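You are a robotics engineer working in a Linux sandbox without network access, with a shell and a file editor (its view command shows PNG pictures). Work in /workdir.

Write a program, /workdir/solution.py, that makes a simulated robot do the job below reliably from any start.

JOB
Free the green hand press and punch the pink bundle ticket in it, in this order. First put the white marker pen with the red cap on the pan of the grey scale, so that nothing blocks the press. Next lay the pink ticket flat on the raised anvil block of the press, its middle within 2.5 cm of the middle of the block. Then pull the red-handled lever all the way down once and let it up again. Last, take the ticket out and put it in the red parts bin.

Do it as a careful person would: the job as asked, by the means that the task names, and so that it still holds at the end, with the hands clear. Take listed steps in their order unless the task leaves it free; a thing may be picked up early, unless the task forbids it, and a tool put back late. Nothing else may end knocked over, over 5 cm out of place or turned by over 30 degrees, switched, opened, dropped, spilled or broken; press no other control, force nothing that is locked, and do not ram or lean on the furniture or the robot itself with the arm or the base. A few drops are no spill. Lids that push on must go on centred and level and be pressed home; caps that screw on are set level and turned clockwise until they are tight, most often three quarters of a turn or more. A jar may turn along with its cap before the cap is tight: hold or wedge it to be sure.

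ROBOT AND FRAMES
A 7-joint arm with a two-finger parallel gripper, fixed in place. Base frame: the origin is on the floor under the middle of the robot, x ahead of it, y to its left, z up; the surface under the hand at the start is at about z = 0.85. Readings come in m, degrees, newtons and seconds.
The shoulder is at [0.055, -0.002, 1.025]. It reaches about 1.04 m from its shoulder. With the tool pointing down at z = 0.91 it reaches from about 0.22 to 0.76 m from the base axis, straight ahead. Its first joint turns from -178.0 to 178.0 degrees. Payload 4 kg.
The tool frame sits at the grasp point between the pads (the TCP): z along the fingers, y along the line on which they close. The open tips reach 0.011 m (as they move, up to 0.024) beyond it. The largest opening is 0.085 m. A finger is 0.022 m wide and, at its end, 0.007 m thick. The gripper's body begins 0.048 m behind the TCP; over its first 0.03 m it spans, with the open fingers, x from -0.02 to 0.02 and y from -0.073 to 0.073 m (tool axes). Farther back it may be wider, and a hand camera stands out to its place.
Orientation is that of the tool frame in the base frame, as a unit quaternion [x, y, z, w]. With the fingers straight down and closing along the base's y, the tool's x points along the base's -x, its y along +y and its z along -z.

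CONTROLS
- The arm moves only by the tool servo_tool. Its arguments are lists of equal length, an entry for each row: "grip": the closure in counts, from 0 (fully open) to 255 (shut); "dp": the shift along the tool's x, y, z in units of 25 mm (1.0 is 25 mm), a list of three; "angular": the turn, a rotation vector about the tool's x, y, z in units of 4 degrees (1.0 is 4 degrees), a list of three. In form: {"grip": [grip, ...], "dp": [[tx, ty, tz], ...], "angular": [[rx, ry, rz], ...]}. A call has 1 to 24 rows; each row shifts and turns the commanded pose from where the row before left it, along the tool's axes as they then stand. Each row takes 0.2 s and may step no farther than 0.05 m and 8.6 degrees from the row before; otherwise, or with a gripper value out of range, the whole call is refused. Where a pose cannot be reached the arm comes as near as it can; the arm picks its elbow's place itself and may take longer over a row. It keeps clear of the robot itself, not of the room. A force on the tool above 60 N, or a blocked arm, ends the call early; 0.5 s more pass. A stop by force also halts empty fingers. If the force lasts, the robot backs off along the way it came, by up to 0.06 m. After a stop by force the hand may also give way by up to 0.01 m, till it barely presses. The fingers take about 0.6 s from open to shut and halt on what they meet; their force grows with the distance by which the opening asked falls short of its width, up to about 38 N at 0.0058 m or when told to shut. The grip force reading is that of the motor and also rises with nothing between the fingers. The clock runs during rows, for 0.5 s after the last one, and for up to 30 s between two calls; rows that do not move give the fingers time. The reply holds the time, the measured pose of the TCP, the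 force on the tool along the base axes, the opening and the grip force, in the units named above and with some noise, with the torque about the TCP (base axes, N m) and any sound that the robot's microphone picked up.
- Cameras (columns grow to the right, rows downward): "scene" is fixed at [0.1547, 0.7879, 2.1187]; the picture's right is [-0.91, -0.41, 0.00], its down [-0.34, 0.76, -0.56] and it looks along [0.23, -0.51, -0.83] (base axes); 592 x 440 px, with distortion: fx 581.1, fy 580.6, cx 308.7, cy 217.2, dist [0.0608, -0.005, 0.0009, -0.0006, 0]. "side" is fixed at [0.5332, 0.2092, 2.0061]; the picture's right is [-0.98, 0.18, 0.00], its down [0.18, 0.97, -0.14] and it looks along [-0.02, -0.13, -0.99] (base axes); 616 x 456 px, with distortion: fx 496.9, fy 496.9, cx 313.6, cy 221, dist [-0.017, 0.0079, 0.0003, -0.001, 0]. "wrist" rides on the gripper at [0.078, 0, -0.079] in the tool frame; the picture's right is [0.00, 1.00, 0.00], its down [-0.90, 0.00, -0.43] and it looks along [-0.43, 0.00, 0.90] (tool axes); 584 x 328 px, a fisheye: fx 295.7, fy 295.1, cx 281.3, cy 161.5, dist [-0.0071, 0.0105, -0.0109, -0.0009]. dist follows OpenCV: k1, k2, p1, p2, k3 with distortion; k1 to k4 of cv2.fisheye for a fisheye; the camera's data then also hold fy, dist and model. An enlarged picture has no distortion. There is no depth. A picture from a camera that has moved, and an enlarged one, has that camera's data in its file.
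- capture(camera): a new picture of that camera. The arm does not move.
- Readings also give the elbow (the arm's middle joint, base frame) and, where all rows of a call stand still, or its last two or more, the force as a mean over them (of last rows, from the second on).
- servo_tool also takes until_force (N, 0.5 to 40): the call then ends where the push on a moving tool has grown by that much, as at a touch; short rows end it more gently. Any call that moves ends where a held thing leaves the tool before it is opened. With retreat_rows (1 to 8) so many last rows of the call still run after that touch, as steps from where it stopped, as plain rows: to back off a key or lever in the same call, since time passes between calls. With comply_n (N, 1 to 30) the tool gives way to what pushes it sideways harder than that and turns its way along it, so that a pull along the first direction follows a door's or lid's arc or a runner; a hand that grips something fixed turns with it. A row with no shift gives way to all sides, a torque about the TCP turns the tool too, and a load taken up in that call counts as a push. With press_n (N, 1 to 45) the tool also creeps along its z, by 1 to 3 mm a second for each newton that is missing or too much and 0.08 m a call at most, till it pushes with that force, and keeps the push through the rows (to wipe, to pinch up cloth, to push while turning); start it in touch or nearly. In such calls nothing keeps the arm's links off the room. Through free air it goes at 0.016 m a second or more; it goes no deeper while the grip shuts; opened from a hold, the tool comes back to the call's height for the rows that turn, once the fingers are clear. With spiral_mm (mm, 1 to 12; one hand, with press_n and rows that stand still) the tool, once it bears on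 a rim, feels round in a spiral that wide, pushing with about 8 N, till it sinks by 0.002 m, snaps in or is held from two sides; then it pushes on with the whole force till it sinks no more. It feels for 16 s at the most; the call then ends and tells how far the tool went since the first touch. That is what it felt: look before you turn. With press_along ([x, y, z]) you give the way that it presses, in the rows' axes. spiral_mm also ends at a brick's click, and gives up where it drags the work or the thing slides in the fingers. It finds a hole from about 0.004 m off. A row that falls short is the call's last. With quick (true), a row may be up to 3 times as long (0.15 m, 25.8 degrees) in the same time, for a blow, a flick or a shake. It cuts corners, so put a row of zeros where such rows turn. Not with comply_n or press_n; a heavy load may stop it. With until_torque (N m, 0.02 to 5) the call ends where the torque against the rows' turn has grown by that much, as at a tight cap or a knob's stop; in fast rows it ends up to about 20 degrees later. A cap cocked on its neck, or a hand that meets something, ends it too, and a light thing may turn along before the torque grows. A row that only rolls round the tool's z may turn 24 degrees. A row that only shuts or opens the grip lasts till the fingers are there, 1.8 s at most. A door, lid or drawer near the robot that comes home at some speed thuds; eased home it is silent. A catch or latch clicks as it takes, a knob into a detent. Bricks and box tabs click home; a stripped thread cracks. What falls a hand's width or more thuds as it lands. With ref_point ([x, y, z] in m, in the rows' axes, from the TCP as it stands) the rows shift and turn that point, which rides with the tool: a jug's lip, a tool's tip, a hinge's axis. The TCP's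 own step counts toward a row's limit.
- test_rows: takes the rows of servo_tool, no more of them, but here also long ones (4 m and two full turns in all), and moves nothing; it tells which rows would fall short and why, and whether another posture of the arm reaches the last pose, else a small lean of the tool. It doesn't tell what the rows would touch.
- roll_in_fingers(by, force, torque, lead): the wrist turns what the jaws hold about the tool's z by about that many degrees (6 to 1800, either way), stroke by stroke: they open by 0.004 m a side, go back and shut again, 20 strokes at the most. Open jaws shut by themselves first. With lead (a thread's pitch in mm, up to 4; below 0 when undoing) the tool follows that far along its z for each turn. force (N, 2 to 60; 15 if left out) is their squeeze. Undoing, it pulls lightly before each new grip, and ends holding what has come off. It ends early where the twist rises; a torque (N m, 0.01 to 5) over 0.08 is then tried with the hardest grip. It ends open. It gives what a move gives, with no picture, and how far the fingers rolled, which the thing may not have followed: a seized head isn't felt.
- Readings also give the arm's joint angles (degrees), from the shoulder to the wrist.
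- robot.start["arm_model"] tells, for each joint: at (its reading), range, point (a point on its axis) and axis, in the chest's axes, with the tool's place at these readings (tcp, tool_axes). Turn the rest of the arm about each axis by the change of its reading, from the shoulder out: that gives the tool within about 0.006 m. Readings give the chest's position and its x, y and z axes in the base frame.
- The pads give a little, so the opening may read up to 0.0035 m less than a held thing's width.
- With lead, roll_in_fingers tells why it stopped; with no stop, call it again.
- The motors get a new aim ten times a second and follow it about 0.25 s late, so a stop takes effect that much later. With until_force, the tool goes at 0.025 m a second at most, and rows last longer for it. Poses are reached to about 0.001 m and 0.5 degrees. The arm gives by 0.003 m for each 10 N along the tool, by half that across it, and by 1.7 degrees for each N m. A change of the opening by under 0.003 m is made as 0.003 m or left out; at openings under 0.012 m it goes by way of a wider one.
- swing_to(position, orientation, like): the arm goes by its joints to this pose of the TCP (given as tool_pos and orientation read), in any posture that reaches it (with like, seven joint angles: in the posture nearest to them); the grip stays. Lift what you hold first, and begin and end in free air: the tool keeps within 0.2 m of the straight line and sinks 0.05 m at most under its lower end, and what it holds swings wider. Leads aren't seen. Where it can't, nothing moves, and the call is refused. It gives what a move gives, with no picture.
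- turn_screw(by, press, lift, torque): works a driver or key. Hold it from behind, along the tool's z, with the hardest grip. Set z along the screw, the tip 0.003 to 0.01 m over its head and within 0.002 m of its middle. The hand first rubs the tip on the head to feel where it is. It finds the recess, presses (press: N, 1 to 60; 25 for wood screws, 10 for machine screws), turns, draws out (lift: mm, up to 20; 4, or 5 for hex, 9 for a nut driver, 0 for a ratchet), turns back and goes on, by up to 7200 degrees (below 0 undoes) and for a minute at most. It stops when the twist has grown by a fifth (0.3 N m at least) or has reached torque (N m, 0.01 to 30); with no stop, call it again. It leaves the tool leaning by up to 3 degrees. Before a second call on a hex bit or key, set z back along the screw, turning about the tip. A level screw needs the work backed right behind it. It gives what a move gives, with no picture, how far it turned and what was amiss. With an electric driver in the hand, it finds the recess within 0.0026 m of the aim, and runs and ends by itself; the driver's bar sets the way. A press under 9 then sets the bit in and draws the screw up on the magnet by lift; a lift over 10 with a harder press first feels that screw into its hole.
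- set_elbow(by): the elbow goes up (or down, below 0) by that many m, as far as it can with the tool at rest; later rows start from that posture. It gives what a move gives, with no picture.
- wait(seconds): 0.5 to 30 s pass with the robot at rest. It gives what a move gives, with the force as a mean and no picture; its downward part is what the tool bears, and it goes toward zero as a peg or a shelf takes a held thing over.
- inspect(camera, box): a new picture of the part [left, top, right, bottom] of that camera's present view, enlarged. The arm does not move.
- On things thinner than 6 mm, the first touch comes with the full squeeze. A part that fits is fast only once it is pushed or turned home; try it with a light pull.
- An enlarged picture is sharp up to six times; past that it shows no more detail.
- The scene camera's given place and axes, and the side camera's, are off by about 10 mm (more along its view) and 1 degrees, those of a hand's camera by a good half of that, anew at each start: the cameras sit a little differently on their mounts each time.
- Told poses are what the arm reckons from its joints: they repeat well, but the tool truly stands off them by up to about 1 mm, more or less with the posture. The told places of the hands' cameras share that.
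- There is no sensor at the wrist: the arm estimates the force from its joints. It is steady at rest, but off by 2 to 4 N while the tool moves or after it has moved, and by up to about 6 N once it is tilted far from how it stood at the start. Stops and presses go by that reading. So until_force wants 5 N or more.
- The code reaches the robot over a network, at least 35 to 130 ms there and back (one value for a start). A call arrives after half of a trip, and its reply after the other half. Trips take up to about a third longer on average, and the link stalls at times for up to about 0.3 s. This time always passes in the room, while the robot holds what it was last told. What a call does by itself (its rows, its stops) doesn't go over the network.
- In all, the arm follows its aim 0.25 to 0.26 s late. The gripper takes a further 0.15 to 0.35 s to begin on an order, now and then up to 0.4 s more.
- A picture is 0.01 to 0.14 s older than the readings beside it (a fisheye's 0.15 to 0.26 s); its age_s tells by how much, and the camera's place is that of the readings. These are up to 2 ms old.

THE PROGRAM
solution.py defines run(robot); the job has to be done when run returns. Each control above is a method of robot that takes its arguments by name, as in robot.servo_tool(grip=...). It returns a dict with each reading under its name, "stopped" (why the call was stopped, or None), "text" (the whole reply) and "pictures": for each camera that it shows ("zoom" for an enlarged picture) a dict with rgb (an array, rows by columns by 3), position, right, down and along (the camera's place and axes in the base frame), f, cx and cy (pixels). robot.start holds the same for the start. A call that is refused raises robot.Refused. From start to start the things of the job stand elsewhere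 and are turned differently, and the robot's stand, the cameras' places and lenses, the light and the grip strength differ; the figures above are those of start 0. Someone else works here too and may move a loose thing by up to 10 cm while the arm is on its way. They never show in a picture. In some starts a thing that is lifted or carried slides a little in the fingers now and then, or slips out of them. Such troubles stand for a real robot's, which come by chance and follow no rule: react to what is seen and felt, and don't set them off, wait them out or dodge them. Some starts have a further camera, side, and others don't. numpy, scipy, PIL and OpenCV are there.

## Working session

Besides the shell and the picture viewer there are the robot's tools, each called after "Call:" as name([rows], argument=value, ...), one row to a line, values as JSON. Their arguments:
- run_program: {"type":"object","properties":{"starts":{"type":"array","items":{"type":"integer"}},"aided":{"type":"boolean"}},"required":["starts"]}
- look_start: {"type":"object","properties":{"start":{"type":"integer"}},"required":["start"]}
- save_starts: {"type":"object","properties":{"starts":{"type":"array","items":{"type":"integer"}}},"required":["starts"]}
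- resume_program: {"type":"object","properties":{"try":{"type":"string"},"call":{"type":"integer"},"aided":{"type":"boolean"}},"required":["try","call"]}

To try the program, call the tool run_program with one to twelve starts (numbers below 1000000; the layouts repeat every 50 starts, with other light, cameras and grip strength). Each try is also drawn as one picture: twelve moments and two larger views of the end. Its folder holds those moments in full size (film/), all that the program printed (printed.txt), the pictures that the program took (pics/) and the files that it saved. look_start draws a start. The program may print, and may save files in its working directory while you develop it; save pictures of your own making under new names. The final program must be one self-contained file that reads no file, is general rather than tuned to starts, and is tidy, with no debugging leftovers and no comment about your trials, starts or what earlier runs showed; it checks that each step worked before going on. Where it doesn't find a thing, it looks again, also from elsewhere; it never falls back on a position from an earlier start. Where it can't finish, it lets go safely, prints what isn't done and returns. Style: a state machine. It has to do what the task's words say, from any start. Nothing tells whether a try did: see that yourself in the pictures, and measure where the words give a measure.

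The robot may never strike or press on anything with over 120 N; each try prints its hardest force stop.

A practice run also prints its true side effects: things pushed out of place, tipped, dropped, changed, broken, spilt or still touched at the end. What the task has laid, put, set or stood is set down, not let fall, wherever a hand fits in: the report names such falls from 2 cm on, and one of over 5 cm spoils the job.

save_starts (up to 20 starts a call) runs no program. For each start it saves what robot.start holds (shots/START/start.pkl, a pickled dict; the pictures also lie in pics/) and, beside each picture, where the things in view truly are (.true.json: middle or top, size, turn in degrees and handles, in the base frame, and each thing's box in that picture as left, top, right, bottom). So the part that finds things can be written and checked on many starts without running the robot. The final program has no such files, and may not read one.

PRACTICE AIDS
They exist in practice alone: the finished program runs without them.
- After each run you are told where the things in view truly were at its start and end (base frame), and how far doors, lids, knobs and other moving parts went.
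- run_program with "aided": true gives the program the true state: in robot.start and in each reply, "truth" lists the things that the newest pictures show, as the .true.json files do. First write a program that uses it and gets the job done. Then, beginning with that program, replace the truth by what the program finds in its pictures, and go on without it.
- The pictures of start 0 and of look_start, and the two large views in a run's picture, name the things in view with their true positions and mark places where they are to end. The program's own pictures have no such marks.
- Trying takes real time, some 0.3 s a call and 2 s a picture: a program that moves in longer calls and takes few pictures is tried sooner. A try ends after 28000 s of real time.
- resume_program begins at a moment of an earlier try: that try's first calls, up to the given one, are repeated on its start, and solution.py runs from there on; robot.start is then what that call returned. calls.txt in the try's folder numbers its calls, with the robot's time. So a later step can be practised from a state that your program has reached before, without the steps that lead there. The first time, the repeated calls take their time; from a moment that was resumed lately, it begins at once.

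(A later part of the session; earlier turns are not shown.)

Call:
run_program(starts=[72,54,80,81,82,83,84,85,86,87,88,89])

```text
start 72: the program ran to its end; ended at 331 s after 171 calls; force stops 0; side effects: none; picture: runs/036_start72/film.png
truly, at the start (base frame, m): marker pen middle [0.573, 0.379, 0.907], turned 1.0 degrees; bench scale pan top [0.444, 0.02, 0.868], turned -90.0 degrees; bundle ticket middle [0.428, 0.366, 0.851], turned 90.0 degrees; snap press anvil top [0.591, 0.38, 0.89], turned -90.0 degrees; snap press lever middle [0.582, 0.38, 1.046], turned to -55.0 degrees (shut -55.0, open 0.0); packed bin middle [0.763, -0.118, 0.912], turned -1.0 degrees; bench scale tare button middle [0.34, -0.035, 0.869], slid to -0.0 (shut 0.0, open 0.002); bench scale middle [0.426, 0.02, 0.859], turned -90.0 degrees; poly bag middle [0.399, -0.24, 0.85], its own corners [[0.326, -0.19, 0.85], [0.326, -0.29, 0.851], [0.466, -0.29, 0.85], [0.466, -0.19, 0.85]], 100% lying open; sealer arm middle [0.606, -0.286, 0.985], turned to -16.0 degrees (shut -16.0, open 0.0); leather tab middle [0.426, 0.22, 0.852], turned -90.0 degrees; zero key middle [0.612, 0.156, 0.897], slid to -0.0 (shut 0.0, open 0.005); count key middle [0.612, 0.199, 0.897], slid to -0.0 (shut 0.0, open 0.005); tally counter middle [0.606, 0.18, 0.871], turned -90.0 degrees; poly bag middle [0.399, -0.365, 0.85], its own corners [[0.326, -0.315, 0.85], [0.326, -0.415, 0.851], [0.466, -0.415, 0.85], [0.466, -0.315, 0.85]], 100% lying open; bag sealer middle [0.606, -0.32, 0.9], turned -90.0 degrees
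truly, at the end (base frame, m): 
truly, parts that move: snap press lever turns from -55 (shut) to 0 (open) degrees: -55 at the start, -55 to 0 on the way, -55 at the end; bench scale tare button slides from 0 (shut) to 2 (open) mm: -0 at the start, -0 to -0 on the way, -0 at the end; sealer arm turns from -16 (shut) to 0 (open) degrees: -16 at the start, -16 to -16 on the way, -16 at the end; zero key slides from 0 (shut) to 5 (open) mm: -0 at the start, -0 to -0 on the way, -0 at the end; count key slides from 0 (shut) to 5 (open) mm: -0 at the start, -0 to -0 on the way, -0 at the end
PINCH_TICKET: the fingers did not get the ticket

start 54: the program ran to its end; ended at 377 s after 221 calls; force stops 0; side effects: none; picture: runs/036_start54/film.png
truly, at the start (base frame, m): marker pen middle [0.523, 0.429, 0.907], turned 1.0 degrees; bench scale pan top [0.394, 0.07, 0.868], turned -90.0 degrees; bundle ticket middle [0.461, 0.288, 0.851], turned 90.0 degrees; snap press anvil top [0.541, 0.43, 0.89], turned -90.0 degrees; snap press lever middle [0.532, 0.43, 1.046], turned to -55.0 degrees (shut -55.0, open 0.0); packed bin middle [0.613, 0.02, 0.912], turned 90.0 degrees; bench scale tare button middle [0.29, 0.015, 0.869], slid to -0.0 (shut 0.0, open 0.002); bench scale middle [0.376, 0.07, 0.859], turned -90.0 degrees; sealer arm middle [0.556, -0.236, 0.985], turned to -16.0 degrees (shut -16.0, open 0.0); poly bag middle [0.349, -0.19, 0.85], its own corners [[0.276, -0.14, 0.85], [0.276, -0.24, 0.851], [0.416, -0.24, 0.85], [0.416, -0.14, 0.85]], 100% lying open; zero key middle [0.562, 0.206, 0.897], slid to -0.0 (shut 0.0, open 0.005); leather tab middle [0.376, 0.27, 0.852], turned -90.0 degrees; count key middle [0.562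, 0.249, 0.897], slid to -0.0 (shut 0.0, open 0.005); tally counter middle [0.556, 0.23, 0.871], turned -90.0 degrees; bag sealer middle [0.556, -0.27, 0.9], turned -90.0 degrees; poly bag middle [0.349, -0.315, 0.85], its own corners [[0.276, -0.265, 0.85], [0.276, -0.365, 0.851], [0.416, -0.365, 0.85], [0.416, -0.265, 0.85]], 100% lying open
truly, at the end (base frame, m): marker pen middle [0.392, 0.074, 0.877], turned -45.0 degrees; bench scale pan top [0.394, 0.07, 0.868], turned -90.0 degrees; bundle ticket middle [0.616, 0.048, 0.855], turned 179.0 degrees; snap press anvil top [0.541, 0.43, 0.89], turned -90.0 degrees; snap press lever middle [0.532, 0.43, 1.046], turned to -55.0 degrees (shut -55.0, open 0.0); packed bin middle [0.613, 0.02, 0.913], turned 90.0 degrees; bench scale middle [0.376, 0.07, 0.859], turned -90.0 degrees; bench scale tare button middle [0.29, 0.015, 0.869], slid to -0.0 (shut 0.0, open 0.002); zero key middle [0.562, 0.206, 0.897], slid to -0.0 (shut 0.0, open 0.005); leather tab middle [0.376, 0.27, 0.852], turned -90.0 degrees; count key middle [0.562, 0.249, 0.897], slid to -0.0 (shut 0.0, open 0.005); tally counter middle [0.556, 0.23, 0.871], turned -90.0 degrees; poly bag middle [0.349, -0.19, 0.85], its own corners [[0.276, -0.14, 0.85], [0.276, -0.24, 0.851], [0.416, -0.24, 0.85], [0.416, -0.14, 0.85]], 100% lying open; sealer arm middle [0.556, -0.236, 0.985], turned to -16.0 degrees (shut -16.0, open 0.0)
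truly, parts that move: snap press lever turns from -55 (shut) to 0 (open) degrees: -55 at the start, -55 to 0 on the way, -55 at the end; bench scale tare button slides from 0 (shut) to 2 (open) mm: -0 at the start, -0 to -0 on the way, -0 at the end; sealer arm turns from -16 (shut) to 0 (open) degrees: -16 at the start, -16 to -16 on the way, -16 at the end; zero key slides from 0 (shut) to 5 (open) mm: -0 at the start, -0 to -0 on the way, -0 at the end; count key slides from 0 (shut) to 5 (open) mm: -0 at the start, -0 to -0 on the way, -0 at the end

start 80: the program ran to its end; ended at 283 s after 143 calls; force stops 0; side effects: none; picture: runs/036_start80/film.png
truly, at the start (base frame, m): marker pen middle [0.573, 0.329, 0.907], turned 1.0 degrees; bench scale pan top [0.444, -0.03, 0.868], turned -90.0 degrees; bundle ticket middle [0.383, 0.321, 0.851], turned 90.0 degrees; snap press anvil top [0.591, 0.33, 0.89], turned -90.0 degrees; snap press lever middle [0.582, 0.33, 1.046], turned to -55.0 degrees (shut -55.0, open 0.0); packed bin middle [0.663, -0.08, 0.912], turned 90.0 degrees; bench scale tare button middle [0.34, -0.085, 0.869], slid to -0.0 (shut 0.0, open 0.002); bench scale middle [0.426, -0.03, 0.859], turned -90.0 degrees; leather tab middle [0.426, 0.17, 0.852], turned -90.0 degrees; zero key middle [0.612, 0.106, 0.897], slid to -0.0 (shut 0.0, open 0.005); poly bag middle [0.399, -0.29, 0.85], its own corners [[0.326, -0.24, 0.85], [0.326, -0.34, 0.851], [0.466, -0.34, 0.85], [0.466, -0.24, 0.85]], 100% lying open; count key middle [0.612, 0.149, 0.897], slid to -0.0 (shut 0.0, open 0.005); tally counter middle [0.606, 0.13, 0.871], turned -90.0 degrees; sealer arm middle [0.606, -0.336, 0.985], turned to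 -16.0 degrees (shut -16.0, open 0.0); top left drawer unit drawer middle [0.513, 0.099, 0.729], slid to 0.0 (shut 0.0, open 0.475)
truly, at the end (base frame, m): 
truly, parts that move: snap press lever turns from -55 (shut) to 0 (open) degrees: -55 at the start, -55 to 0 on the way, -55 at the end; bench scale tare button slides from 0 (shut) to 2 (open) mm: -0 at the start, -0 to -0 on the way, -0 at the end; zero key slides from 0 (shut) to 5 (open) mm: -0 at the start, -0 to -0 on the way, -0 at the end; count key slides from 0 (shut) to 5 (open) mm: -0 at the start, -0 to -0 on the way, -0 at the end; sealer arm turns from -16 (shut) to 0 (open) degrees: -16 at the start, -16 to -16 on the way, -16 at the end; top left drawer unit drawer slides from 0 (shut) to 475 (open) mm: 0 at the start, 0 to 0 on the way, 0 at the end; second left drawer unit drawer slides from 0 (shut) to 475 (open) mm: 0 at the start, 0 to 0 on the way, 0 at the end

start 81: the program ran to its end; ended at 280 s after 144 calls; force stops 0; side effects: none; picture: runs/036_start81/film.png
truly, at the start (base frame, m): marker pen middle [0.523, 0.379, 0.907], turned 1.0 degrees; bench scale pan top [0.394, 0.02, 0.868], turned -90.0 degrees; bundle ticket middle [0.389, 0.398, 0.851], turned 90.0 degrees; snap press anvil top [0.541, 0.38, 0.89], turned -90.0 degrees; snap press lever middle [0.532, 0.38, 1.046], turned to -55.0 degrees (shut -55.0, open 0.0); packed bin middle [0.613, -0.03, 0.912], turned 90.0 degrees; bench scale middle [0.376, 0.02, 0.859], turned -90.0 degrees; bench scale tare button middle [0.29, -0.035, 0.869], slid to -0.0 (shut 0.0, open 0.002); zero key middle [0.562, 0.156, 0.897], slid to -0.0 (shut 0.0, open 0.005); leather tab middle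 [0.376, 0.22, 0.852], turned -90.0 degrees; sealer arm middle [0.556, -0.286, 0.985], turned to -16.0 degrees (shut -16.0, open 0.0); poly bag middle [0.349, -0.24, 0.85], its own corners [[0.276, -0.19, 0.85], [0.276, -0.29, 0.851], [0.416, -0.29, 0.85], [0.416, -0.19, 0.85]], 100% lying open; count key middle [0.562, 0.199, 0.897], slid to -0.0 (shut 0.0, open 0.005); tally counter middle [0.556, 0.18, 0.871], turned -90.0 degrees; bag sealer middle [0.556, -0.32, 0.9], turned -90.0 degrees; top left drawer unit drawer middle [0.463, 0.149, 0.729], slid to 0.0 (shut 0.0, open 0.475)
truly, at the end (base frame, m): marker pen middle [0.391, 0.025, 0.878], turned -45.0 degrees; bench scale pan top [0.394, 0.02, 0.868], turned -90.0 degrees; bundle ticket middle [0.613, -0.002, 0.855], turned 179.0 degrees; snap press anvil top [0.541, 0.38, 0.89], turned -90.0 degrees; snap press lever middle [0.532, 0.38, 1.046], turned to -55.0 degrees (shut -55.0, open 0.0); packed bin middle [0.613, -0.03, 0.913], turned 90.0 degrees; bench scale middle [0.376, 0.02, 0.859], turned -90.0 degrees; bench scale tare button middle [0.29, -0.035, 0.869], slid to -0.0 (shut 0.0, open 0.002); zero key middle [0.562, 0.156, 0.897], slid to -0.0 (shut 0.0, open 0.005); leather tab middle [0.376, 0.22, 0.852], turned -90.0 degrees; count key middle [0.562, 0.199, 0.897], slid to -0.0 (shut 0.0, open 0.005); tally counter middle [0.556, 0.18, 0.871], turned -90.0 degrees; poly bag middle [0.349, -0.24, 0.85], its own corners [[0.276, -0.19, 0.85], [0.276, -0.29, 0.851], [0.416, -0.29, 0.85], [0.416, -0.19, 0.85]], 100% lying open; sealer arm middle [0.556, -0.286, 0.985], turned to -16.0 degrees (shut -16.0, open 0.0); top left drawer unit drawer middle [0.463, 0.149, 0.729], slid to 0.0 (shut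 0.0, open 0.475)
truly, parts that move: snap press lever turns from -55 (shut) to 0 (open) degrees: -55 at the start, -55 to 0 on the way, -55 at the end; bench scale tare button slides from 0 (shut) to 2 (open) mm: -0 at the start, -0 to -0 on the way, -0 at the end; zero key slides from 0 (shut) to 5 (open) mm: -0 at the start, -0 to -0 on the way, -0 at the end; sealer arm turns from -16 (shut) to 0 (open) degrees: -16 at the start, -16 to -16 on the way, -16 at the end; count key slides from 0 (shut) to 5 (open) mm: -0 at the start, -0 to -0 on the way, -0 at the end; top left drawer unit drawer slides from 0 (shut) to 475 (open) mm: 0 at the start, 0 to 0 on the way, 0 at the end; second left drawer unit drawer slides from 0 (shut) to 475 (open) mm: 0 at the start, 0 to 0 on the way, 0 at the end

start 82: the program ran to its end; ended at 268 s after 135 calls; force stops 0; side effects: none; picture: runs/036_start82/film.png
truly, at the start (base frame, m): marker pen middle [0.523, 0.379, 0.907], turned 1.0 degrees; bench scale pan top [0.394, 0.02, 0.868], turned -90.0 degrees; bundle ticket middle [0.311, 0.43, 0.851], turned 90.0 degrees; snap press anvil top [0.541, 0.38, 0.89], turned -90.0 degrees; snap press lever middle [0.532, 0.38, 1.046], turned to -55.0 degrees (shut -55.0, open 0.0); packed bin middle [0.613, -0.03, 0.912], turned 90.0 degrees; bench scale middle [0.376, 0.02, 0.859], turned -90.0 degrees; bench scale tare button middle [0.29, -0.035, 0.869], slid to -0.0 (shut 0.0, open 0.002); zero key middle [0.562, 0.156, 0.897], slid to -0.0 (shut 0.0, open 0.005); leather tab middle [0.376, 0.22, 0.852], turned -90.0 degrees; count key middle [0.562, 0.199, 0.897], slid to -0.0 (shut 0.0, open 0.005); sealer arm middle [0.556, -0.286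, 0.985], turned to -16.0 degrees (shut -16.0, open 0.0); tally counter middle [0.556, 0.18, 0.871], turned -90.0 degrees; poly bag middle [0.349, -0.24, 0.85], its own corners [[0.276, -0.19, 0.85], [0.276, -0.29, 0.851], [0.416, -0.29, 0.85], [0.416, -0.19, 0.85]], 100% lying open; bag sealer middle [0.556, -0.32, 0.9], turned -90.0 degrees
truly, at the end (base frame, m): marker pen middle [0.392, 0.022, 0.877], turned -44.0 degrees; bench scale pan top [0.394, 0.02, 0.868], turned -90.0 degrees; bundle ticket middle [0.617, -0.001, 0.855], turned 180.0 degrees; snap press anvil top [0.541, 0.38, 0.89], turned -90.0 degrees; snap press lever middle [0.532, 0.38, 1.046], turned to -55.0 degrees (shut -55.0, open 0.0); packed bin middle [0.613, -0.03, 0.913], turned 90.0 degrees; bench scale middle [0.376, 0.02, 0.859], turned -90.0 degrees; bench scale tare button middle [0.29, -0.035, 0.869], slid to -0.0 (shut 0.0, open 0.002); zero key middle [0.562, 0.156, 0.897], slid to -0.0 (shut 0.0, open 0.005); leather tab middle [0.376, 0.22, 0.852], turned -90.0 degrees; count key middle [0.562, 0.199, 0.897], slid to -0.0 (shut 0.0, open 0.005); tally counter middle [0.556, 0.18, 0.871], turned -90.0 degrees; poly bag middle [0.349, -0.24, 0.85], its own corners [[0.276, -0.19, 0.85], [0.276, -0.29, 0.851], [0.416, -0.29, 0.85], [0.416, -0.19, 0.85]], 100% lying open; sealer arm middle [0.556, -0.286, 0.985], turned to -16.0 degrees (shut -16.0, open 0.0)
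truly, parts that move: snap press lever turns from -55 (shut) to 0 (open) degrees: -55 at the start, -55 to 0 on the way, -55 at the end; bench scale tare button slides from 0 (shut) to 2 (open) mm: -0 at the start, -0 to -0 on the way, -0 at the end; zero key slides from 0 (shut) to 5 (open) mm: -0 at the start, -0 to -0 on the way, -0 at the end; count key slides from 0 (shut) to 5 (open) mm: -0 at the start, -0 to -0 on the way, -0 at the end; sealer arm turns from -16 (shut) to 0 (open) degrees: -16 at the start, -16 to -16 on the way, -16 at the end; second left drawer unit drawer slides from 0 (shut) to 475 (open) mm: 0 at the start, 0 to 0 on the way, 0 at the end

start 83: the program ran to its end; ended at 251 s after 135 calls; force stops 0; side effects: none; picture: runs/036_start83/film.png
truly, at the start (base frame, m): marker pen middle [0.638, -0.102, 0.907], turned -44.0 degrees; bench scale pan top [0.293, -0.264, 0.868], turned -135.0 degrees; bundle ticket middle [0.448, 0.096, 0.851], turned 45.0 degrees; snap press anvil top [0.651, -0.114, 0.89], turned -135.0 degrees; snap press lever middle [0.645, -0.108, 1.046], turned to -55.0 degrees (shut -55.0, open 0.0); packed bin middle [0.412, -0.455, 0.912], turned 45.0 degrees; leather tab middle [0.421, -0.11, 0.852], turned -135.0 degrees; count key middle [0.538, -0.257, 0.897], slid to -0.0 (shut 0.0, open 0.005); tally counter middle [0.52, -0.266, 0.871], turned -135.0 degrees; zero key middle [0.508, -0.287, 0.897], slid to -0.0 (shut 0.0, open 0.005)
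truly, at the end (base frame, m): marker pen middle [0.291, -0.263, 0.876], turned -90.0 degrees; bench scale pan top [0.293, -0.264, 0.868], turned -135.0 degrees; bundle ticket middle [0.4, -0.445, 0.855], turned 149.0 degrees; snap press anvil top [0.651, -0.114, 0.89], turned -135.0 degrees; snap press lever middle [0.645, -0.108, 1.046], turned to -55.0 degrees (shut -55.0, open 0.0); packed bin middle [0.412, -0.455, 0.913], turned 45.0 degrees; bench scale middle [0.28, -0.252, 0.859], turned -135.0 degrees; bench scale tare button middle [0.18, -0.23, 0.869], slid to -0.0 (shut 0.0, open 0.002); zero key middle [0.508, -0.287, 0.897], slid to -0.0 (shut 0.0, open 0.005); count key middle [0.538, -0.257, 0.897], slid to -0.0 (shut 0.0, open 0.005); tally counter middle [0.52, -0.266, 0.871], turned -135.0 degrees; leather tab middle [0.421, -0.11, 0.852], turned -135.0 degrees; sealer arm middle [0.191, -0.595, 0.985], turned to -16.0 degrees (shut -16.0, open 0.0); poly bag middle [0.077, -0.416, 0.85], its own corners [[0.061, -0.33, 0.85], [-0.01, -0.4, 0.851], [0.089, -0.499, 0.85], [0.16, -0.428, 0.85]], 100% lying open; parts scoop middle [0.634, -0.407, 0.871], turned -135.0 degrees; bag sealer middle [0.167, -0.619, 0.9], turned -135.0 degrees
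truly, parts that move: snap press lever turns from -55 (shut) to 0 (open) degrees: -55 at the start, -55 to 0 on the way, -55 at the end; count key slides from 0 (shut) to 5 (open) mm: -0 at the start, -0 to -0 on the way, -0 at the end; zero key slides from 0 (shut) to 5 (open) mm: -0 at the start, -0 to -0 on the way, -0 at the end; bench scale tare button slides from 0 (shut) to 2 (open) mm: -0 at the start, -0 to -0 on the way, -0 at the end; sealer arm turns from -16 (shut) to 0 (open) degrees: -16 at the start, -16 to -16 on the way, -16 at the end; top left drawer unit drawer slides from 0 (shut) to 475 (open) mm: 0 at the start, 0 to 0 on the way, 0 at the end; second left drawer unit drawer slides from 0 (shut) to 475 (open) mm: 0 at the start, 0 to 0 on the way, 0 at the end
BIN_TICKET: what the hand held slipped out of the fingers

start 84: the program ran to its end; ended at 2115 s after 1535 calls; force stops 0; side effects: none; picture: runs/036_start84/film.png
truly, at the start (base frame, m): marker pen middle [0.523, 0.379, 0.907], turned 1.0 degrees; bench scale pan top [0.394, 0.02, 0.868], turned -90.0 degrees; bundle ticket middle [0.233, 0.411, 0.851], turned 90.0 degrees; snap press anvil top [0.541, 0.38, 0.89], turned -90.0 degrees; snap press lever middle [0.532, 0.38, 1.046], turned to -55.0 degrees (shut -55.0, open 0.0); packed bin middle [0.706, -0.102, 0.912], turned 8.0 degrees; bench scale middle [0.376, 0.02, 0.859], turned -90.0 degrees; bench scale tare button middle [0.29, -0.035, 0.869], slid to -0.0 (shut 0.0, open 0.002); zero key middle [0.562, 0.156, 0.897], slid to -0.0 (shut 0.0, open 0.005); sealer arm middle [0.556, -0.286, 0.985], turned to -16.0 degrees (shut -16.0, open 0.0); leather tab middle [0.376, 0.22, 0.852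], turned -90.0 degrees; poly bag middle [0.349, -0.24, 0.85], its own corners [[0.276, -0.19, 0.85], [0.276, -0.29, 0.851], [0.416, -0.29, 0.85], [0.416, -0.19, 0.85]], 100% lying open; count key middle [0.562, 0.199, 0.897], slid to -0.0 (shut 0.0, open 0.005); tally counter middle [0.556, 0.18, 0.871], turned -90.0 degrees; bag sealer middle [0.556, -0.32, 0.9], turned -90.0 degrees
truly, at the end (base frame, m): marker pen middle [0.392, 0.02, 0.877], turned -136.0 degrees; bench scale pan top [0.394, 0.02, 0.868], turned -90.0 degrees; bundle ticket middle [0.735, -0.092, 0.855], turned -82.0 degrees; snap press anvil top [0.541, 0.38, 0.89], turned -90.0 degrees; snap press lever middle [0.532, 0.38, 1.046], turned to -55.0 degrees (shut -55.0, open 0.0); packed bin middle [0.707, -0.102, 0.913], turned 8.0 degrees; bench scale middle [0.376, 0.02, 0.859], turned -90.0 degrees; bench scale tare button middle [0.29, -0.035, 0.869], slid to -0.0 (shut 0.0, open 0.002); zero key middle [0.56, 0.155, 0.897], slid to -0.0 (shut 0.0, open 0.005); sealer arm middle [0.556, -0.286, 0.985], turned to -16.0 degrees (shut -16.0, open 0.0); poly bag middle [0.349, -0.24, 0.85], its own corners [[0.276, -0.19, 0.85], [0.276, -0.29, 0.851], [0.416, -0.29, 0.85], [0.416, -0.19, 0.85]], 100% lying open; count key middle [0.559, 0.198, 0.897], slid to -0.0 (shut 0.0, open 0.005); tally counter middle [0.553, 0.179, 0.871], turned -88.0 degrees; leather tab middle [0.376, 0.22, 0.852], turned -90.0 degrees; bag sealer middle [0.556, -0.32, 0.9], turned -90.0 degrees; poly bag middle [0.349, -0.365, 0.85], its own corners [[0.276, -0.315, 0.85], [0.276, -0.415, 0.851], [0.416, -0.415, 0.85], [0.416, -0.315, 0.85]], 100% lying open
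truly, parts that move: snap press lever turns from -55 (shut) to 0 (open) degrees: -55 at the start, -55 to 0 on the way, -55 at the end; bench scale tare button slides from 0 (shut) to 2 (open) mm: -0 at the start, -0 to -0 on the way, -0 at the end; zero key slides from 0 (shut) to 5 (open) mm: -0 at the start, -0 to -0 on the way, -0 at the end; sealer arm turns from -16 (shut) to 0 (open) degrees: -16 at the start, -16 to -16 on the way, -16 at the end; count key slides from 0 (shut) to 5 (open) mm: -0 at the start, -0 to -0 on the way, -0 at the end; second left drawer unit drawer slides from 0 (shut) to 475 (open) mm: 0 at the start, 0 to 0 on the way, 0 at the end; top left drawer unit drawer slides from 0 (shut) to 475 (open) mm: 0 at the start, 0 to 0 on the way, 0 at the end
BIN_TICKET: what the hand held slipped out of the fingers

start 85: the program ran to its end; ended at 271 s after 141 calls; force stops 0; side effects: none; picture: runs/036_start85/film.png
truly, at the start (base frame, m): marker pen middle [0.638, -0.173, 0.907], turned -44.0 degrees; bench scale pan top [0.293, -0.335, 0.868], turned -135.0 degrees; bundle ticket middle [0.453, 0.052, 0.851], turned 45.0 degrees; snap press anvil top [0.651, -0.185, 0.89], turned -135.0 degrees; snap press lever middle [0.645, -0.178, 1.046], turned to -55.0 degrees (shut -55.0, open 0.0); packed bin middle [0.403, -0.561, 0.912], turned 44.0 degrees; leather tab middle [0.421, -0.181, 0.852], turned -135.0 degrees; bench scale middle [0.28, -0.322, 0.859], turned -135.0 degrees
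truly, at the end (base frame, m): marker pen middle [0.295, -0.333, 0.877], turned -180.0 degrees; bench scale pan top [0.293, -0.335, 0.868], turned -135.0 degrees; bundle ticket middle [0.386, -0.58, 0.855], turned 138.0 degrees; snap press anvil top [0.651, -0.185, 0.89], turned -135.0 degrees; snap press lever middle [0.645, -0.178, 1.046], turned to -55.0 degrees (shut -55.0, open 0.0); packed bin middle [0.403, -0.561, 0.913], turned 44.0 degrees; bench scale middle [0.28, -0.322, 0.859], turned -135.0 degrees; bench scale tare button middle [0.18, -0.301, 0.869], slid to -0.0 (shut 0.0, open 0.002); zero key middle [0.508, -0.358, 0.897], slid to -0.0 (shut 0.0, open 0.005); leather tab middle [0.421, -0.181, 0.852], turned -135.0 degrees; count key middle [0.538, -0.327, 0.897], slid to -0.0 (shut 0.0, open 0.005); tally counter middle [0.52, -0.337, 0.871], turned -135.0 degrees; poly bag middle [0.077, -0.487, 0.85], its own corners [[0.061, -0.4, 0.85], [-0.01, -0.471, 0.851], [0.089, -0.57, 0.85], [0.16, -0.499, 0.85]], 100% lying open; sealer arm middle [0.191, -0.666, 0.985], turned to -16.0 degrees (shut -16.0, open 0.0); top left drawer unit drawer middle [0.433, -0.293, 0.729], slid to 0.0 (shut 0.0, open 0.475)
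truly, parts that move: snap press lever turns from -55 (shut) to 0 (open) degrees: -55 at the start, -55 to 0 on the way, -55 at the end; count key slides from 0 (shut) to 5 (open) mm: -0 at the start, -0 to -0 on the way, -0 at the end; zero key slides from 0 (shut) to 5 (open) mm: -0 at the start, -0 to -0 on the way, -0 at the end; top left drawer unit drawer slides from 0 (shut) to 475 (open) mm: 0 at the start, 0 to 0 on the way, 0 at the end; bench scale tare button slides from 0 (shut) to 2 (open) mm: -0 at the start, -0 to -0 on the way, -0 at the end; sealer arm turns from -16 (shut) to 0 (open) degrees: -16 at the start, -16 to -16 on the way, -16 at the end; second left drawer unit drawer slides from 0 (shut) to 475 (open) mm: 0 at the start, 0 to 0 on the way, 0 at the end

start 86: the program ran to its end; ended at 286 s after 154 calls; force stops 0; side effects: none; picture: runs/036_start86/film.png
truly, at the start (base frame, m): marker pen middle [0.523, 0.479, 0.907], turned 1.0 degrees; bench scale pan top [0.394, 0.12, 0.868], turned -90.0 degrees; bundle ticket middle [0.268, 0.317, 0.851], turned 90.0 degrees; snap press anvil top [0.541, 0.48, 0.89], turned -90.0 degrees; snap press lever middle [0.532, 0.48, 1.046], turned to -55.0 degrees (shut -55.0, open 0.0); packed bin middle [0.613, 0.07, 0.912], turned 90.0 degrees; bench scale tare button middle [0.29, 0.065, 0.869], slid to -0.0 (shut 0.0, open 0.002); bench scale middle [0.376, 0.12, 0.859], turned -90.0 degrees; sealer arm middle [0.556, -0.186, 0.985], turned to -16.0 degrees (shut -16.0, open 0.0); poly bag middle [0.349, -0.14, 0.85], its own corners [[0.276, -0.09, 0.85], [0.276, -0.19, 0.851], [0.416, -0.19, 0.85], [0.416, -0.09, 0.85]], 100% lying open; zero key middle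 [0.562, 0.256, 0.897], slid to -0.0 (shut 0.0, open 0.005); bag sealer middle [0.556, -0.22, 0.9], turned -90.0 degrees; leather tab middle [0.376, 0.32, 0.852], turned -90.0 degrees; count key middle [0.562, 0.299, 0.897], slid to -0.0 (shut 0.0, open 0.005); tally counter middle [0.556, 0.28, 0.871], turned -90.0 degrees; poly bag middle [0.349, -0.265, 0.85], its own corners [[0.276, -0.215, 0.85], [0.276, -0.315, 0.851], [0.416, -0.315, 0.85], [0.416, -0.215, 0.85]], 100% lying open
truly, at the end (base frame, m): marker pen middle [0.393, 0.119, 0.878], turned -44.0 degrees; bench scale pan top [0.394, 0.12, 0.868], turned -90.0 degrees; bundle ticket middle [0.614, 0.099, 0.855], turned -180.0 degrees; snap press anvil top [0.541, 0.48, 0.89], turned -90.0 degrees; snap press lever middle [0.532, 0.48, 1.046], turned to -55.0 degrees (shut -55.0, open 0.0); packed bin middle [0.613, 0.07, 0.913], turned 90.0 degrees; bench scale middle [0.376, 0.12, 0.859], turned -90.0 degrees; bench scale tare button middle [0.29, 0.065, 0.869], slid to -0.0 (shut 0.0, open 0.002); zero key middle [0.562, 0.256, 0.897], slid to -0.0 (shut 0.0, open 0.005); leather tab middle [0.376, 0.32, 0.852], turned -90.0 degrees; count key middle [0.562, 0.299, 0.897], slid to -0.0 (shut 0.0, open 0.005); tally counter middle [0.556, 0.28, 0.871], turned -90.0 degrees; poly bag middle [0.349, -0.14, 0.85], its own corners [[0.276, -0.09, 0.85], [0.276, -0.19, 0.851], [0.416, -0.19, 0.85], [0.416, -0.09, 0.85]], 100% lying open; sealer arm middle [0.556, -0.186, 0.985], turned to -16.0 degrees (shut -16.0, open 0.0); top left drawer unit drawer middle [0.463, 0.249, 0.729], slid to 0.0 (shut 0.0, open 0.475)
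truly, parts that move: snap press lever turns from -55 (shut) to 0 (open) degrees: -55 at the start, -55 to 0 on the way, -55 at the end; bench scale tare button slides from 0 (shut) to 2 (open) mm: -0 at the start, -0 to -0 on the way, -0 at the end; sealer arm turns from -16 (shut) to 0 (open) degrees: -16 at the start, -16 to -16 on the way, -16 at the end; zero key slides from 0 (shut) to 5 (open) mm: -0 at the start, -0 to -0 on the way, -0 at the end; count key slides from 0 (shut) to 5 (open) mm: -0 at the start, -0 to -0 on the way, -0 at the end; top left drawer unit drawer slides from 0 (shut) to 475 (open) mm: 0 at the start, 0 to 0 on the way, 0 at the end; second left drawer unit drawer slides from 0 (shut) to 475 (open) mm: 0 at the start, 0 to 0 on the way, 0 at the end

start 87: the program ran to its end; ended at 266 s after 138 calls; force stops 0; side effects: none; picture: runs/036_start87/film.png
truly, at the start (base frame, m): marker pen middle [0.523, 0.379, 0.907], turned 1.0 degrees; bench scale pan top [0.394, 0.02, 0.868], turned -90.0 degrees; bundle ticket middle [0.356, 0.415, 0.851], turned 90.0 degrees; snap press anvil top [0.541, 0.38, 0.89], turned -90.0 degrees; snap press lever middle [0.532, 0.38, 1.046], turned to -55.0 degrees (shut -55.0, open 0.0); packed bin middle [0.694, -0.096, 0.912], turned -4.0 degrees; bench scale middle [0.376, 0.02, 0.859], turned -90.0 degrees; bench scale tare button middle [0.29, -0.035, 0.869], slid to -0.0 (shut 0.0, open 0.002); zero key middle [0.562, 0.156, 0.897], slid to -0.0 (shut 0.0, open 0.005); sealer arm middle [0.556, -0.286, 0.985], turned to -16.0 degrees (shut -16.0, open 0.0); poly bag middle [0.349, -0.24, 0.85], its own corners [[0.276, -0.19, 0.85], [0.276, -0.29, 0.851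], [0.416, -0.29, 0.85], [0.416, -0.19, 0.85]], 100% lying open; leather tab middle [0.376, 0.22, 0.852], turned -90.0 degrees; count key middle [0.562, 0.199, 0.897], slid to -0.0 (shut 0.0, open 0.005); tally counter middle [0.556, 0.18, 0.871], turned -90.0 degrees; bag sealer middle [0.556, -0.32, 0.9], turned -90.0 degrees; top left drawer unit drawer middle [0.463, 0.149, 0.729], slid to 0.0 (shut 0.0, open 0.475)
truly, at the end (base frame, m): marker pen middle [0.393, 0.022, 0.876], turned -136.0 degrees; bench scale pan top [0.394, 0.02, 0.868], turned -90.0 degrees; bundle ticket middle [0.715, -0.107, 0.855], turned -88.0 degrees; snap press anvil top [0.541, 0.38, 0.89], turned -90.0 degrees; snap press lever middle [0.532, 0.38, 1.046], turned to -55.0 degrees (shut -55.0, open 0.0); packed bin middle [0.694, -0.096, 0.913], turned -4.0 degrees; bench scale middle [0.376, 0.02, 0.859], turned -90.0 degrees; bench scale tare button middle [0.29, -0.035, 0.869], slid to -0.0 (shut 0.0, open 0.002); zero key middle [0.562, 0.156, 0.897], slid to -0.0 (shut 0.0, open 0.005); leather tab middle [0.376, 0.22, 0.852], turned -90.0 degrees; poly bag middle [0.349, -0.24, 0.85], its own corners [[0.276, -0.19, 0.85], [0.276, -0.29, 0.851], [0.416, -0.29, 0.85], [0.416, -0.19, 0.85]], 100% lying open; count key middle [0.562, 0.199, 0.897], slid to -0.0 (shut 0.0, open 0.005); tally counter middle [0.556, 0.18, 0.871], turned -90.0 degrees; sealer arm middle [0.556, -0.286, 0.985], turned to -16.0 degrees (shut -16.0, open 0.0); top left drawer unit drawer middle [0.463, 0.149, 0.729], slid to 0.0 (shut 0.0, open 0.475); bag sealer middle [0.556, -0.32, 0.9], turned -90.0 degrees
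truly, parts that move: snap press lever turns from -55 (shut) to 0 (open) degrees: -55 at the start, -55 to 0 on the way, -55 at the end; bench scale tare button slides from 0 (shut) to 2 (open) mm: -0 at the start, -0 to -0 on the way, -0 at the end; zero key slides from 0 (shut) to 5 (open) mm: -0 at the start, -0 to -0 on the way, -0 at the end; sealer arm turns from -16 (shut) to 0 (open) degrees: -16 at the start, -16 to -16 on the way, -16 at the end; count key slides from 0 (shut) to 5 (open) mm: -0 at the start, -0 to -0 on the way, -0 at the end; top left drawer unit drawer slides from 0 (shut) to 475 (open) mm: 0 at the start, 0 to 0 on the way, 0 at the end; second left drawer unit drawer slides from 0 (shut) to 475 (open) mm: 0 at the start, 0 to 0 on the way, 0 at the end
BIN_TICKET: what the hand held slipped out of the fingers

start 88: the program ran to its end; ended at 291 s after 147 calls; force stops 0; side effects: none; picture: runs/036_start88/film.png
truly, at the start (base frame, m): marker pen middle [0.638, -0.173, 0.907], turned -44.0 degrees; bench scale pan top [0.293, -0.335, 0.868], turned -135.0 degrees; bundle ticket middle [0.439, 0.018, 0.851], turned 45.0 degrees; snap press anvil top [0.651, -0.185, 0.89], turned -135.0 degrees; snap press lever middle [0.645, -0.178, 1.046], turned to -55.0 degrees (shut -55.0, open 0.0); packed bin middle [0.367, -0.695, 0.912], turned 140.0 degrees; leather tab middle [0.421, -0.181, 0.852], turned -135.0 degrees; bench scale middle [0.28, -0.322, 0.859], turned -135.0 degrees; count key middle [0.538, -0.327, 0.897], slid to -0.0 (shut 0.0, open 0.005)
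truly, at the end (base frame, m): marker pen middle [0.298, -0.334, 0.877], turned -180.0 degrees; bench scale pan top [0.293, -0.335, 0.868], turned -135.0 degrees; bundle ticket middle [0.381, -0.725, 0.855], turned 50.0 degrees; snap press anvil top [0.651, -0.185, 0.89], turned -135.0 degrees; snap press lever middle [0.645, -0.178, 1.046], turned to -55.0 degrees (shut -55.0, open 0.0); packed bin middle [0.368, -0.696, 0.913], turned 140.0 degrees; bench scale middle [0.28, -0.322, 0.859], turned -135.0 degrees; bench scale tare button middle [0.18, -0.301, 0.869], slid to -0.0 (shut 0.0, open 0.002); zero key middle [0.508, -0.358, 0.897], slid to -0.0 (shut 0.0, open 0.005); count key middle [0.538, -0.327, 0.897], slid to -0.0 (shut 0.0, open 0.005); leather tab middle [0.421, -0.181, 0.852], turned -135.0 degrees; tally counter middle [0.52, -0.337, 0.871], turned -135.0 degrees; poly bag middle [0.077, -0.487, 0.85], its own corners [[0.061, -0.4, 0.85], [-0.01, -0.471, 0.851], [0.089, -0.57, 0.85], [0.16, -0.499, 0.85]], 100% lying open; sealer arm middle [0.191, -0.666, 0.985], turned to -16.0 degrees (shut -16.0, open 0.0); parts scoop middle [0.634, -0.478, 0.871], turned -135.0 degrees
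truly, parts that move: snap press lever turns from -55 (shut) to 0 (open) degrees: -55 at the start, -55 to 0 on the way, -55 at the end; count key slides from 0 (shut) to 5 (open) mm: -0 at the start, -0 to -0 on the way, -0 at the end; zero key slides from 0 (shut) to 5 (open) mm: -0 at the start, -0 to -0 on the way, -0 at the end; bench scale tare button slides from 0 (shut) to 2 (open) mm: -0 at the start, -0 to -0 on the way, -0 at the end; sealer arm turns from -16 (shut) to 0 (open) degrees: -16 at the start, -16 to -16 on the way, -16 at the end; top left drawer unit drawer slides from 0 (shut) to 475 (open) mm: 0 at the start, 0 to 0 on the way, 0 at the end; second left drawer unit drawer slides from 0 (shut) to 475 (open) mm: 0 at the start, 0 to 0 on the way, 0 at the end

start 89: the program ran to its end; ended at 271 s after 144 calls; force stops 0; side effects: none; picture: runs/036_start89/film.png
truly, at the start (base frame, m): marker pen middle [0.523, 0.329, 0.907], turned 1.0 degrees; bench scale pan top [0.394, -0.03, 0.868], turned -90.0 degrees; bundle ticket middle [0.406, 0.343, 0.851], turned 90.0 degrees; snap press anvil top [0.541, 0.33, 0.89], turned -90.0 degrees; snap press lever middle [0.532, 0.33, 1.046], turned to -55.0 degrees (shut -55.0, open 0.0); packed bin middle [0.613, -0.08, 0.912], turned 90.0 degrees; bench scale middle [0.376, -0.03, 0.859], turned -90.0 degrees; bench scale tare button middle [0.29, -0.085, 0.869], slid to -0.0 (shut 0.0, open 0.002); zero key middle [0.562, 0.106, 0.897], slid to -0.0 (shut 0.0, open 0.005); leather tab middle [0.376, 0.17, 0.852], turned -90.0 degrees; count key middle [0.562, 0.149, 0.897], slid to -0.0 (shut 0.0, open 0.005); tally counter middle [0.556, 0.13, 0.871], turned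 -90.0 degrees; poly bag middle [0.349, -0.29, 0.85], its own corners [[0.276, -0.24, 0.85], [0.276, -0.34, 0.851], [0.416, -0.34, 0.85], [0.416, -0.24, 0.85]], 100% lying open; sealer arm middle [0.556, -0.336, 0.985], turned to -16.0 degrees (shut -16.0, open 0.0); top left drawer unit drawer middle [0.463, 0.099, 0.729], slid to 0.0 (shut 0.0, open 0.475)
truly, at the end (base frame, m): marker pen middle [0.392, -0.027, 0.877], turned -46.0 degrees; bench scale pan top [0.394, -0.03, 0.868], turned -90.0 degrees; bundle ticket middle [0.617, -0.052, 0.855], turned 179.0 degrees; snap press anvil top [0.541, 0.33, 0.89], turned -90.0 degrees; snap press lever middle [0.532, 0.33, 1.046], turned to -55.0 degrees (shut -55.0, open 0.0); packed bin middle [0.613, -0.08, 0.913], turned 90.0 degrees; bench scale middle [0.376, -0.03, 0.859], turned -90.0 degrees; bench scale tare button middle [0.29, -0.085, 0.869], slid to -0.0 (shut 0.0, open 0.002); zero key middle [0.562, 0.106, 0.897], slid to -0.0 (shut 0.0, open 0.005); leather tab middle [0.376, 0.17, 0.852], turned -90.0 degrees; count key middle [0.562, 0.149, 0.897], slid to -0.0 (shut 0.0, open 0.005); tally counter middle [0.556, 0.13, 0.871], turned -90.0 degrees; poly bag middle [0.349, -0.29, 0.85], its own corners [[0.276, -0.24, 0.85], [0.276, -0.34, 0.851], [0.416, -0.34, 0.85], [0.416, -0.24, 0.85]], 100% lying open; sealer arm middle [0.556, -0.336, 0.985], turned to -16.0 degrees (shut -16.0, open 0.0); top left drawer unit drawer middle [0.463, 0.099, 0.729], slid to 0.0 (shut 0.0, open 0.475)
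truly, parts that move: snap press lever turns from -55 (shut) to 0 (open) degrees: -55 at the start, -55 to 0 on the way, -55 at the end; bench scale tare button slides from 0 (shut) to 2 (open) mm: -0 at the start, -0 to -0 on the way, -0 at the end; zero key slides from 0 (shut) to 5 (open) mm: -0 at the start, -0 to -0 on the way, -0 at the end; count key slides from 0 (shut) to 5 (open) mm: -0 at the start, -0 to -0 on the way, -0 at the end; sealer arm turns from -16 (shut) to 0 (open) degrees: -16 at the start, -16 to -16 on the way, -16 at the end; top left drawer unit drawer slides from 0 (shut) to 475 (open) mm: 0 at the start, 0 to 0 on the way, 0 at the end; second left drawer unit drawer slides from 0 (shut) to 475 (open) mm: 0 at the start, 0 to 0 on the way, 0 at the end
```

```bash
cd /workdir && grep -c MOVED runs/036*/log.txt | tr '\n' ' '; echo; for s in 72 54 84; do echo == $s; grep -A3 'touch' runs/036_start$s/log.txt | grep 'track' | head -12 | tr '\n' ' '; echo; done; for s in 83 87; do echo == $s; grep -B6 -A6 'slipped' runs/036_start$s/log.txt | cut -c1-200; done; echo == 84;  awk '/STATE bin_ticket/{f=1} f' runs/036_start84/log.txt | grep 'STATE\|TROUBLE\|MOVED\|find \|carried' | cut -c1-150 | head -90
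```

```text
runs/036_start54/log.txt:1 runs/036_start72/log.txt:0 runs/036_start80/log.txt:0 runs/036_start81/log.txt:1 runs/036_start82/log.txt:0 runs/036_start83/log.txt:0 runs/036_start84/log.txt:10 runs/036_start85/log.txt:0 runs/036_start86/log.txt:0 runs/036_start87/log.txt:0 runs/036_start88/log.txt:0 runs/036_start89/log.txt:0 
== 72
   track [-1.   0.   0.1]    track [-1.1  1.   0.3] 
== 54
   track [ -1.6 -45.4   0.2]    track [0.2 0.7 0.2]    track [-0.3 -0.1  0.3]    track [-0.8  0.4  0.1]    track [0.7 0.3 0.1]    track [ 0.4 -0.4 -0. ]    track [-0.3  0.7 -0.1]    track [ 0.1 -0.1  0.1]    track [0.3 0.3 0.2] 
== 84
   track None    track [ 0.4 -3.9  0.1]    track [ 1.5 -2.8  0.2]    track [-3.9 -0.9 -0.2]    track [-3.2 -2.   0.3]    track [-4.4 -1.5  0. ]    track [-2.5 -2.4 -0.1]    track [-3.  -3.8 -0.1]    track [-2.2 -3.5  0.1]    track [5.8 0.9 0. ]    track [ 4.4  1.9 -0.4]    track None 
== 83
   carried [-130 -121  240] [-133 -134  262] q [ 20   7   5  96  39  90 -12]
   carried [-142 -151  282] [-160 -170  302] q [ 14   2   3  90  25  94 -51]
   begin 121 7 of 216 q [ 14   2   3  90  25  94 -51] cpu 1.0
  pic 123 #144 wrist t 234.3 
   fit bin shown 0.732 matched 0.903 at [  69 -414    0] yaw -0 tilt 0
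   stop 127 stopped in row 14: the held thing left the tool; the commanded pose is now the measured one
TROUBLE bin_ticket what the hand held slipped out of the fingers
STATE recover call 127 t 240.8
STATE find_ticket call 129 t 244.2
   begin 131 4 of 104 q [-55  13   2  75  -7  67  14] cpu 0.2
  pic 132 #154 wrist t 247.8 
   find ticket shown 1.0 matched 1.0 at [  54 -413    9] yaw 103 tilt 2 cpu 0.1
STATE find_pen call 132 t 247.8
== 87
   carried [-153 -138  156] [-217 -201  196] q [62 10  0 99 37 87 97]
   carried [-218 -183  207] [-160 -170  302] q [ 30 -14  10 103  -7  66  72]
   begin 120 115 of 216 q [ 30 -14  10 103  -7  66  72] cpu 1.1
  pic 124 #142 wrist t 239.9 
   fit bin shown 0.789 matched 0.924 at [ 152 -479    0] yaw -94 tilt 0
   stop 128 stopped in row 5: the held thing left the tool; the commanded pose is now the measured one
TROUBLE bin_ticket what the hand held slipped out of the fingers
STATE recover call 128 t 249.6
STATE find_ticket call 130 t 253.7
   begin 134 29 of 104 q [-12  22  -2  64 -10  70  60] cpu 0.5
  pic 135 #154 wrist t 261.2 
   find ticket shown 1.0 matched 1.0 at [ 172 -488    6] yaw 2 tilt 1 cpu 0.1
   fit ticket shown 1.0 matched 1.0 at [ 173 -489    1] yaw 2 tilt 0
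== 84
STATE bin_ticket call 133 t 231.9
   carried [-131 -117  144] [-152 -197  180] q [ 62  17   2  98  45  81 108]
   carried [-179 -197  199] [-160 -170  302] q [ 30 -10   8  97  -2  71  77]
TROUBLE bin_ticket what the hand held slipped out of the fingers
STATE recover call 136 t 242.6
STATE find_ticket call 137 t 244.0
   find ticket shown 1.0 matched 1.0 at [  -9 -370   16] yaw 107 tilt 10 cpu 0.1
   find ticket shown 1.0 matched 0.951 at [ -10 -370   16] yaw 107 tilt 11 cpu 0.1
   find ticket shown 1.0 matched 0.947 at [ -10 -370   14] yaw 106 tilt 12 cpu 0.1
STATE free_ticket call 144 t 251.2
STATE find_ticket call 151 t 271.9
   find ticket shown 1.0 matched 0.952 at [  12 -360    7] yaw 108 tilt 9 cpu 0.2
   find ticket shown 1.0 matched 0.942 at [  12 -360   12] yaw 108 tilt 9 cpu 0.1
STATE free_ticket call 157 t 279.6
STATE find_ticket call 165 t 302.1
   find ticket shown 1.0 matched 0.942 at [   3 -322   -8] yaw 93 tilt 6 cpu 0.1
   find ticket shown 1.0 matched 0.913 at [   3 -324    7] yaw 94 tilt 5 cpu 0.1
STATE free_ticket call 171 t 308.6
STATE find_ticket call 177 t 325.3
   find ticket shown 1.0 matched 0.98 at [   5 -315  -12] yaw 92 tilt 1 cpu 0.1
   find ticket shown 1.0 matched 0.917 at [   3 -316    1] yaw -88 tilt 6 cpu 0.5
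STATE free_ticket call 182 t 331.3
STATE find_ticket call 189 t 353.0
   find ticket shown 1.0 matched 0.971 at [   2 -287  -10] yaw 89 tilt 8 cpu 0.1
   find ticket shown 1.0 matched 0.869 at [   2 -287   -1] yaw -91 tilt 2 cpu 0.5
STATE free_ticket call 195 t 360.1
STATE find_ticket call 202 t 379.4
   find ticket shown 1.0 matched 0.824 at [ -17 -289   -7] yaw 88 tilt 2 cpu 0.8
   find ticket shown 1.0 matched 0.835 at [ -17 -289   -5] yaw 88 tilt 2 cpu 0.6
STATE free_ticket call 207 t 386.1
STATE find_ticket call 214 t 405.3
   find ticket shown 1.0 matched 1.0 at [  12 -293   -7] yaw 84 tilt 1 cpu 0.1
   find ticket shown 1.0 matched 0.976 at [  10 -292    0] yaw 83 tilt 2 cpu 0.1
STATE free_ticket call 219 t 411.4
STATE find_ticket call 226 t 432.6
   find ticket shown 1.0 matched 1.0 at [  45 -309   -6] yaw 84 tilt 2 cpu 0.1
STATE slide_ticket call 229 t 436.7
STATE find_ticket call 285 t 502.2
   find ticket shown 1.0 matched 1.0 at [  95 -295   -7] yaw 121 tilt 2 cpu 0.1
   find ticket shown 1.0 matched 1.0 at [  95 -295   -5] yaw 121 tilt 2 cpu 0.1
STATE slide_ticket call 290 t 508.6
STATE find_ticket call 301 t 522.7
   find ticket shown 1.0 matched 1.0 at [  98 -293   -8] yaw 123 tilt 1 cpu 0.1
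   find ticket shown 1.0 matched 0.903 at [  99 -294  -14] yaw 122 tilt 4 cpu 0.1
STATE free_ticket call 306 t 529.0
STATE find_ticket call 313 t 547.5
   find ticket shown 1.0 matched 1.0 at [ 104 -290   -7] yaw 123 tilt 1 cpu 0.1
   find ticket shown 1.0 matched 0.976 at [ 104 -291    4] yaw 123 tilt 1 cpu 0.1
STATE slide_ticket call 318 t 553.3
   drag 335 [ 101.6 -288.7  -54.8] -> [  95.  -283.5  -37.5] MOVED
STATE find_ticket call 335 t 576.3
   find ticket shown 1.0 matched 1.0 at [ 102 -289   -7] yaw 125 tilt 1 cpu 0.1
   find ticket shown 1.0 matched 1.0 at [ 102 -290   -4] yaw 125 tilt 1 cpu 0.1
STATE slide_ticket call 340 t 582.9
   drag 509 [  88.3 -307.5  -38.6] -> [  90.  -283.5  -30. ] MOVED
STATE find_ticket call 509 t 777.3
   find ticket shown 1.0 matched 1.0 at [ 101 -291   -7] yaw 141 tilt 0 cpu 0.1
   find ticket shown 1.0 matched 0.995 at [ 101 -291    0] yaw -39 tilt 1 cpu 0.1
STATE slide_ticket call 514 t 783.2
   drag 588 [  98.4 -288.6  -30.6] -> [ 100.  -278.5   -7.5] MOVED
STATE find_ticket call 588 t 877.1
   find ticket shown 1.0 matched 1.0 at [  97 -288   -6] yaw 150 tilt 2 cpu 0.1
STATE slide_ticket call 593 t 887.9
   drag 713 [ 117.6 -136.9   -6.9] -> [ 120.  -128.5  -15. ] MOVED
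STATE find_ticket call 713 t 1036.0
   find ticket shown 1.0 matched 1.0 at [ 115 -138   -8] yaw 173 tilt 3 cpu 0.1
   find ticket shown 1.0 matched 0.922 at [ 116 -136    4] yaw 173 tilt 2 cpu 0.1
STATE slide_ticket call 722 t 1052.5
   drag 823 [107.7 -96.9 -38.3] -> [105.  -98.5 -60. ] MOVED
STATE find_ticket call 823 t 1173.8
   find ticket shown 1.0 matched 1.0 at [106 -99  -7] yaw 141 tilt 2 cpu 0.1
   find ticket shown 1.0 matched 1.0 at [107 -98   1] yaw 141 tilt 2 cpu 0.1
STATE slide_ticket call 832 t 1190.7
STATE find_ticket call 986 t 1370.1
   find ticket shown 1.0 matched 1.0 at [104 -94  -7] yaw 126 tilt 2 cpu 0.1
   find ticket shown 1.0 matched 1.0 at [104 -94  -9] yaw 126 tilt 0 cpu 0.1
STATE free_ticket call 995 t 1386.0
STATE find_ticket call 1003 t 1406.5
   find ticket shown 1.0 matched 1.0 at [106 -97  -5] yaw 128 tilt 1 cpu 0.1
STATE slide_ticket call 1008 t 1415.3
STATE find_ticket call 1023 t 1439.5
   find ticket shown 1.0 matched 1.0 at [ 104 -100   -6] yaw 125 tilt 2 cpu 0.1
   find ticket shown 1.0 matched 1.0 at [104 -99  -6] yaw 125 tilt 1 cpu 0.1
STATE slide_ticket call 1033 t 1457.4
STATE find_ticket call 1047 t 1479.0
   find ticket shown 1.0 matched 1.0 at [102 -99  -8] yaw 123 tilt 1 cpu 0.1
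   find ticket shown 1.0 matched 0.995 at [ 102 -100   -5] yaw 123 tilt 0 cpu 0.1
STATE slide_ticket call 1057 t 1495.4
STATE find_ticket call 1090 t 1538.6
   find ticket shown 1.0 matched 1.0 at [101 -95  -8] yaw 117 tilt 1 cpu 0.1
```

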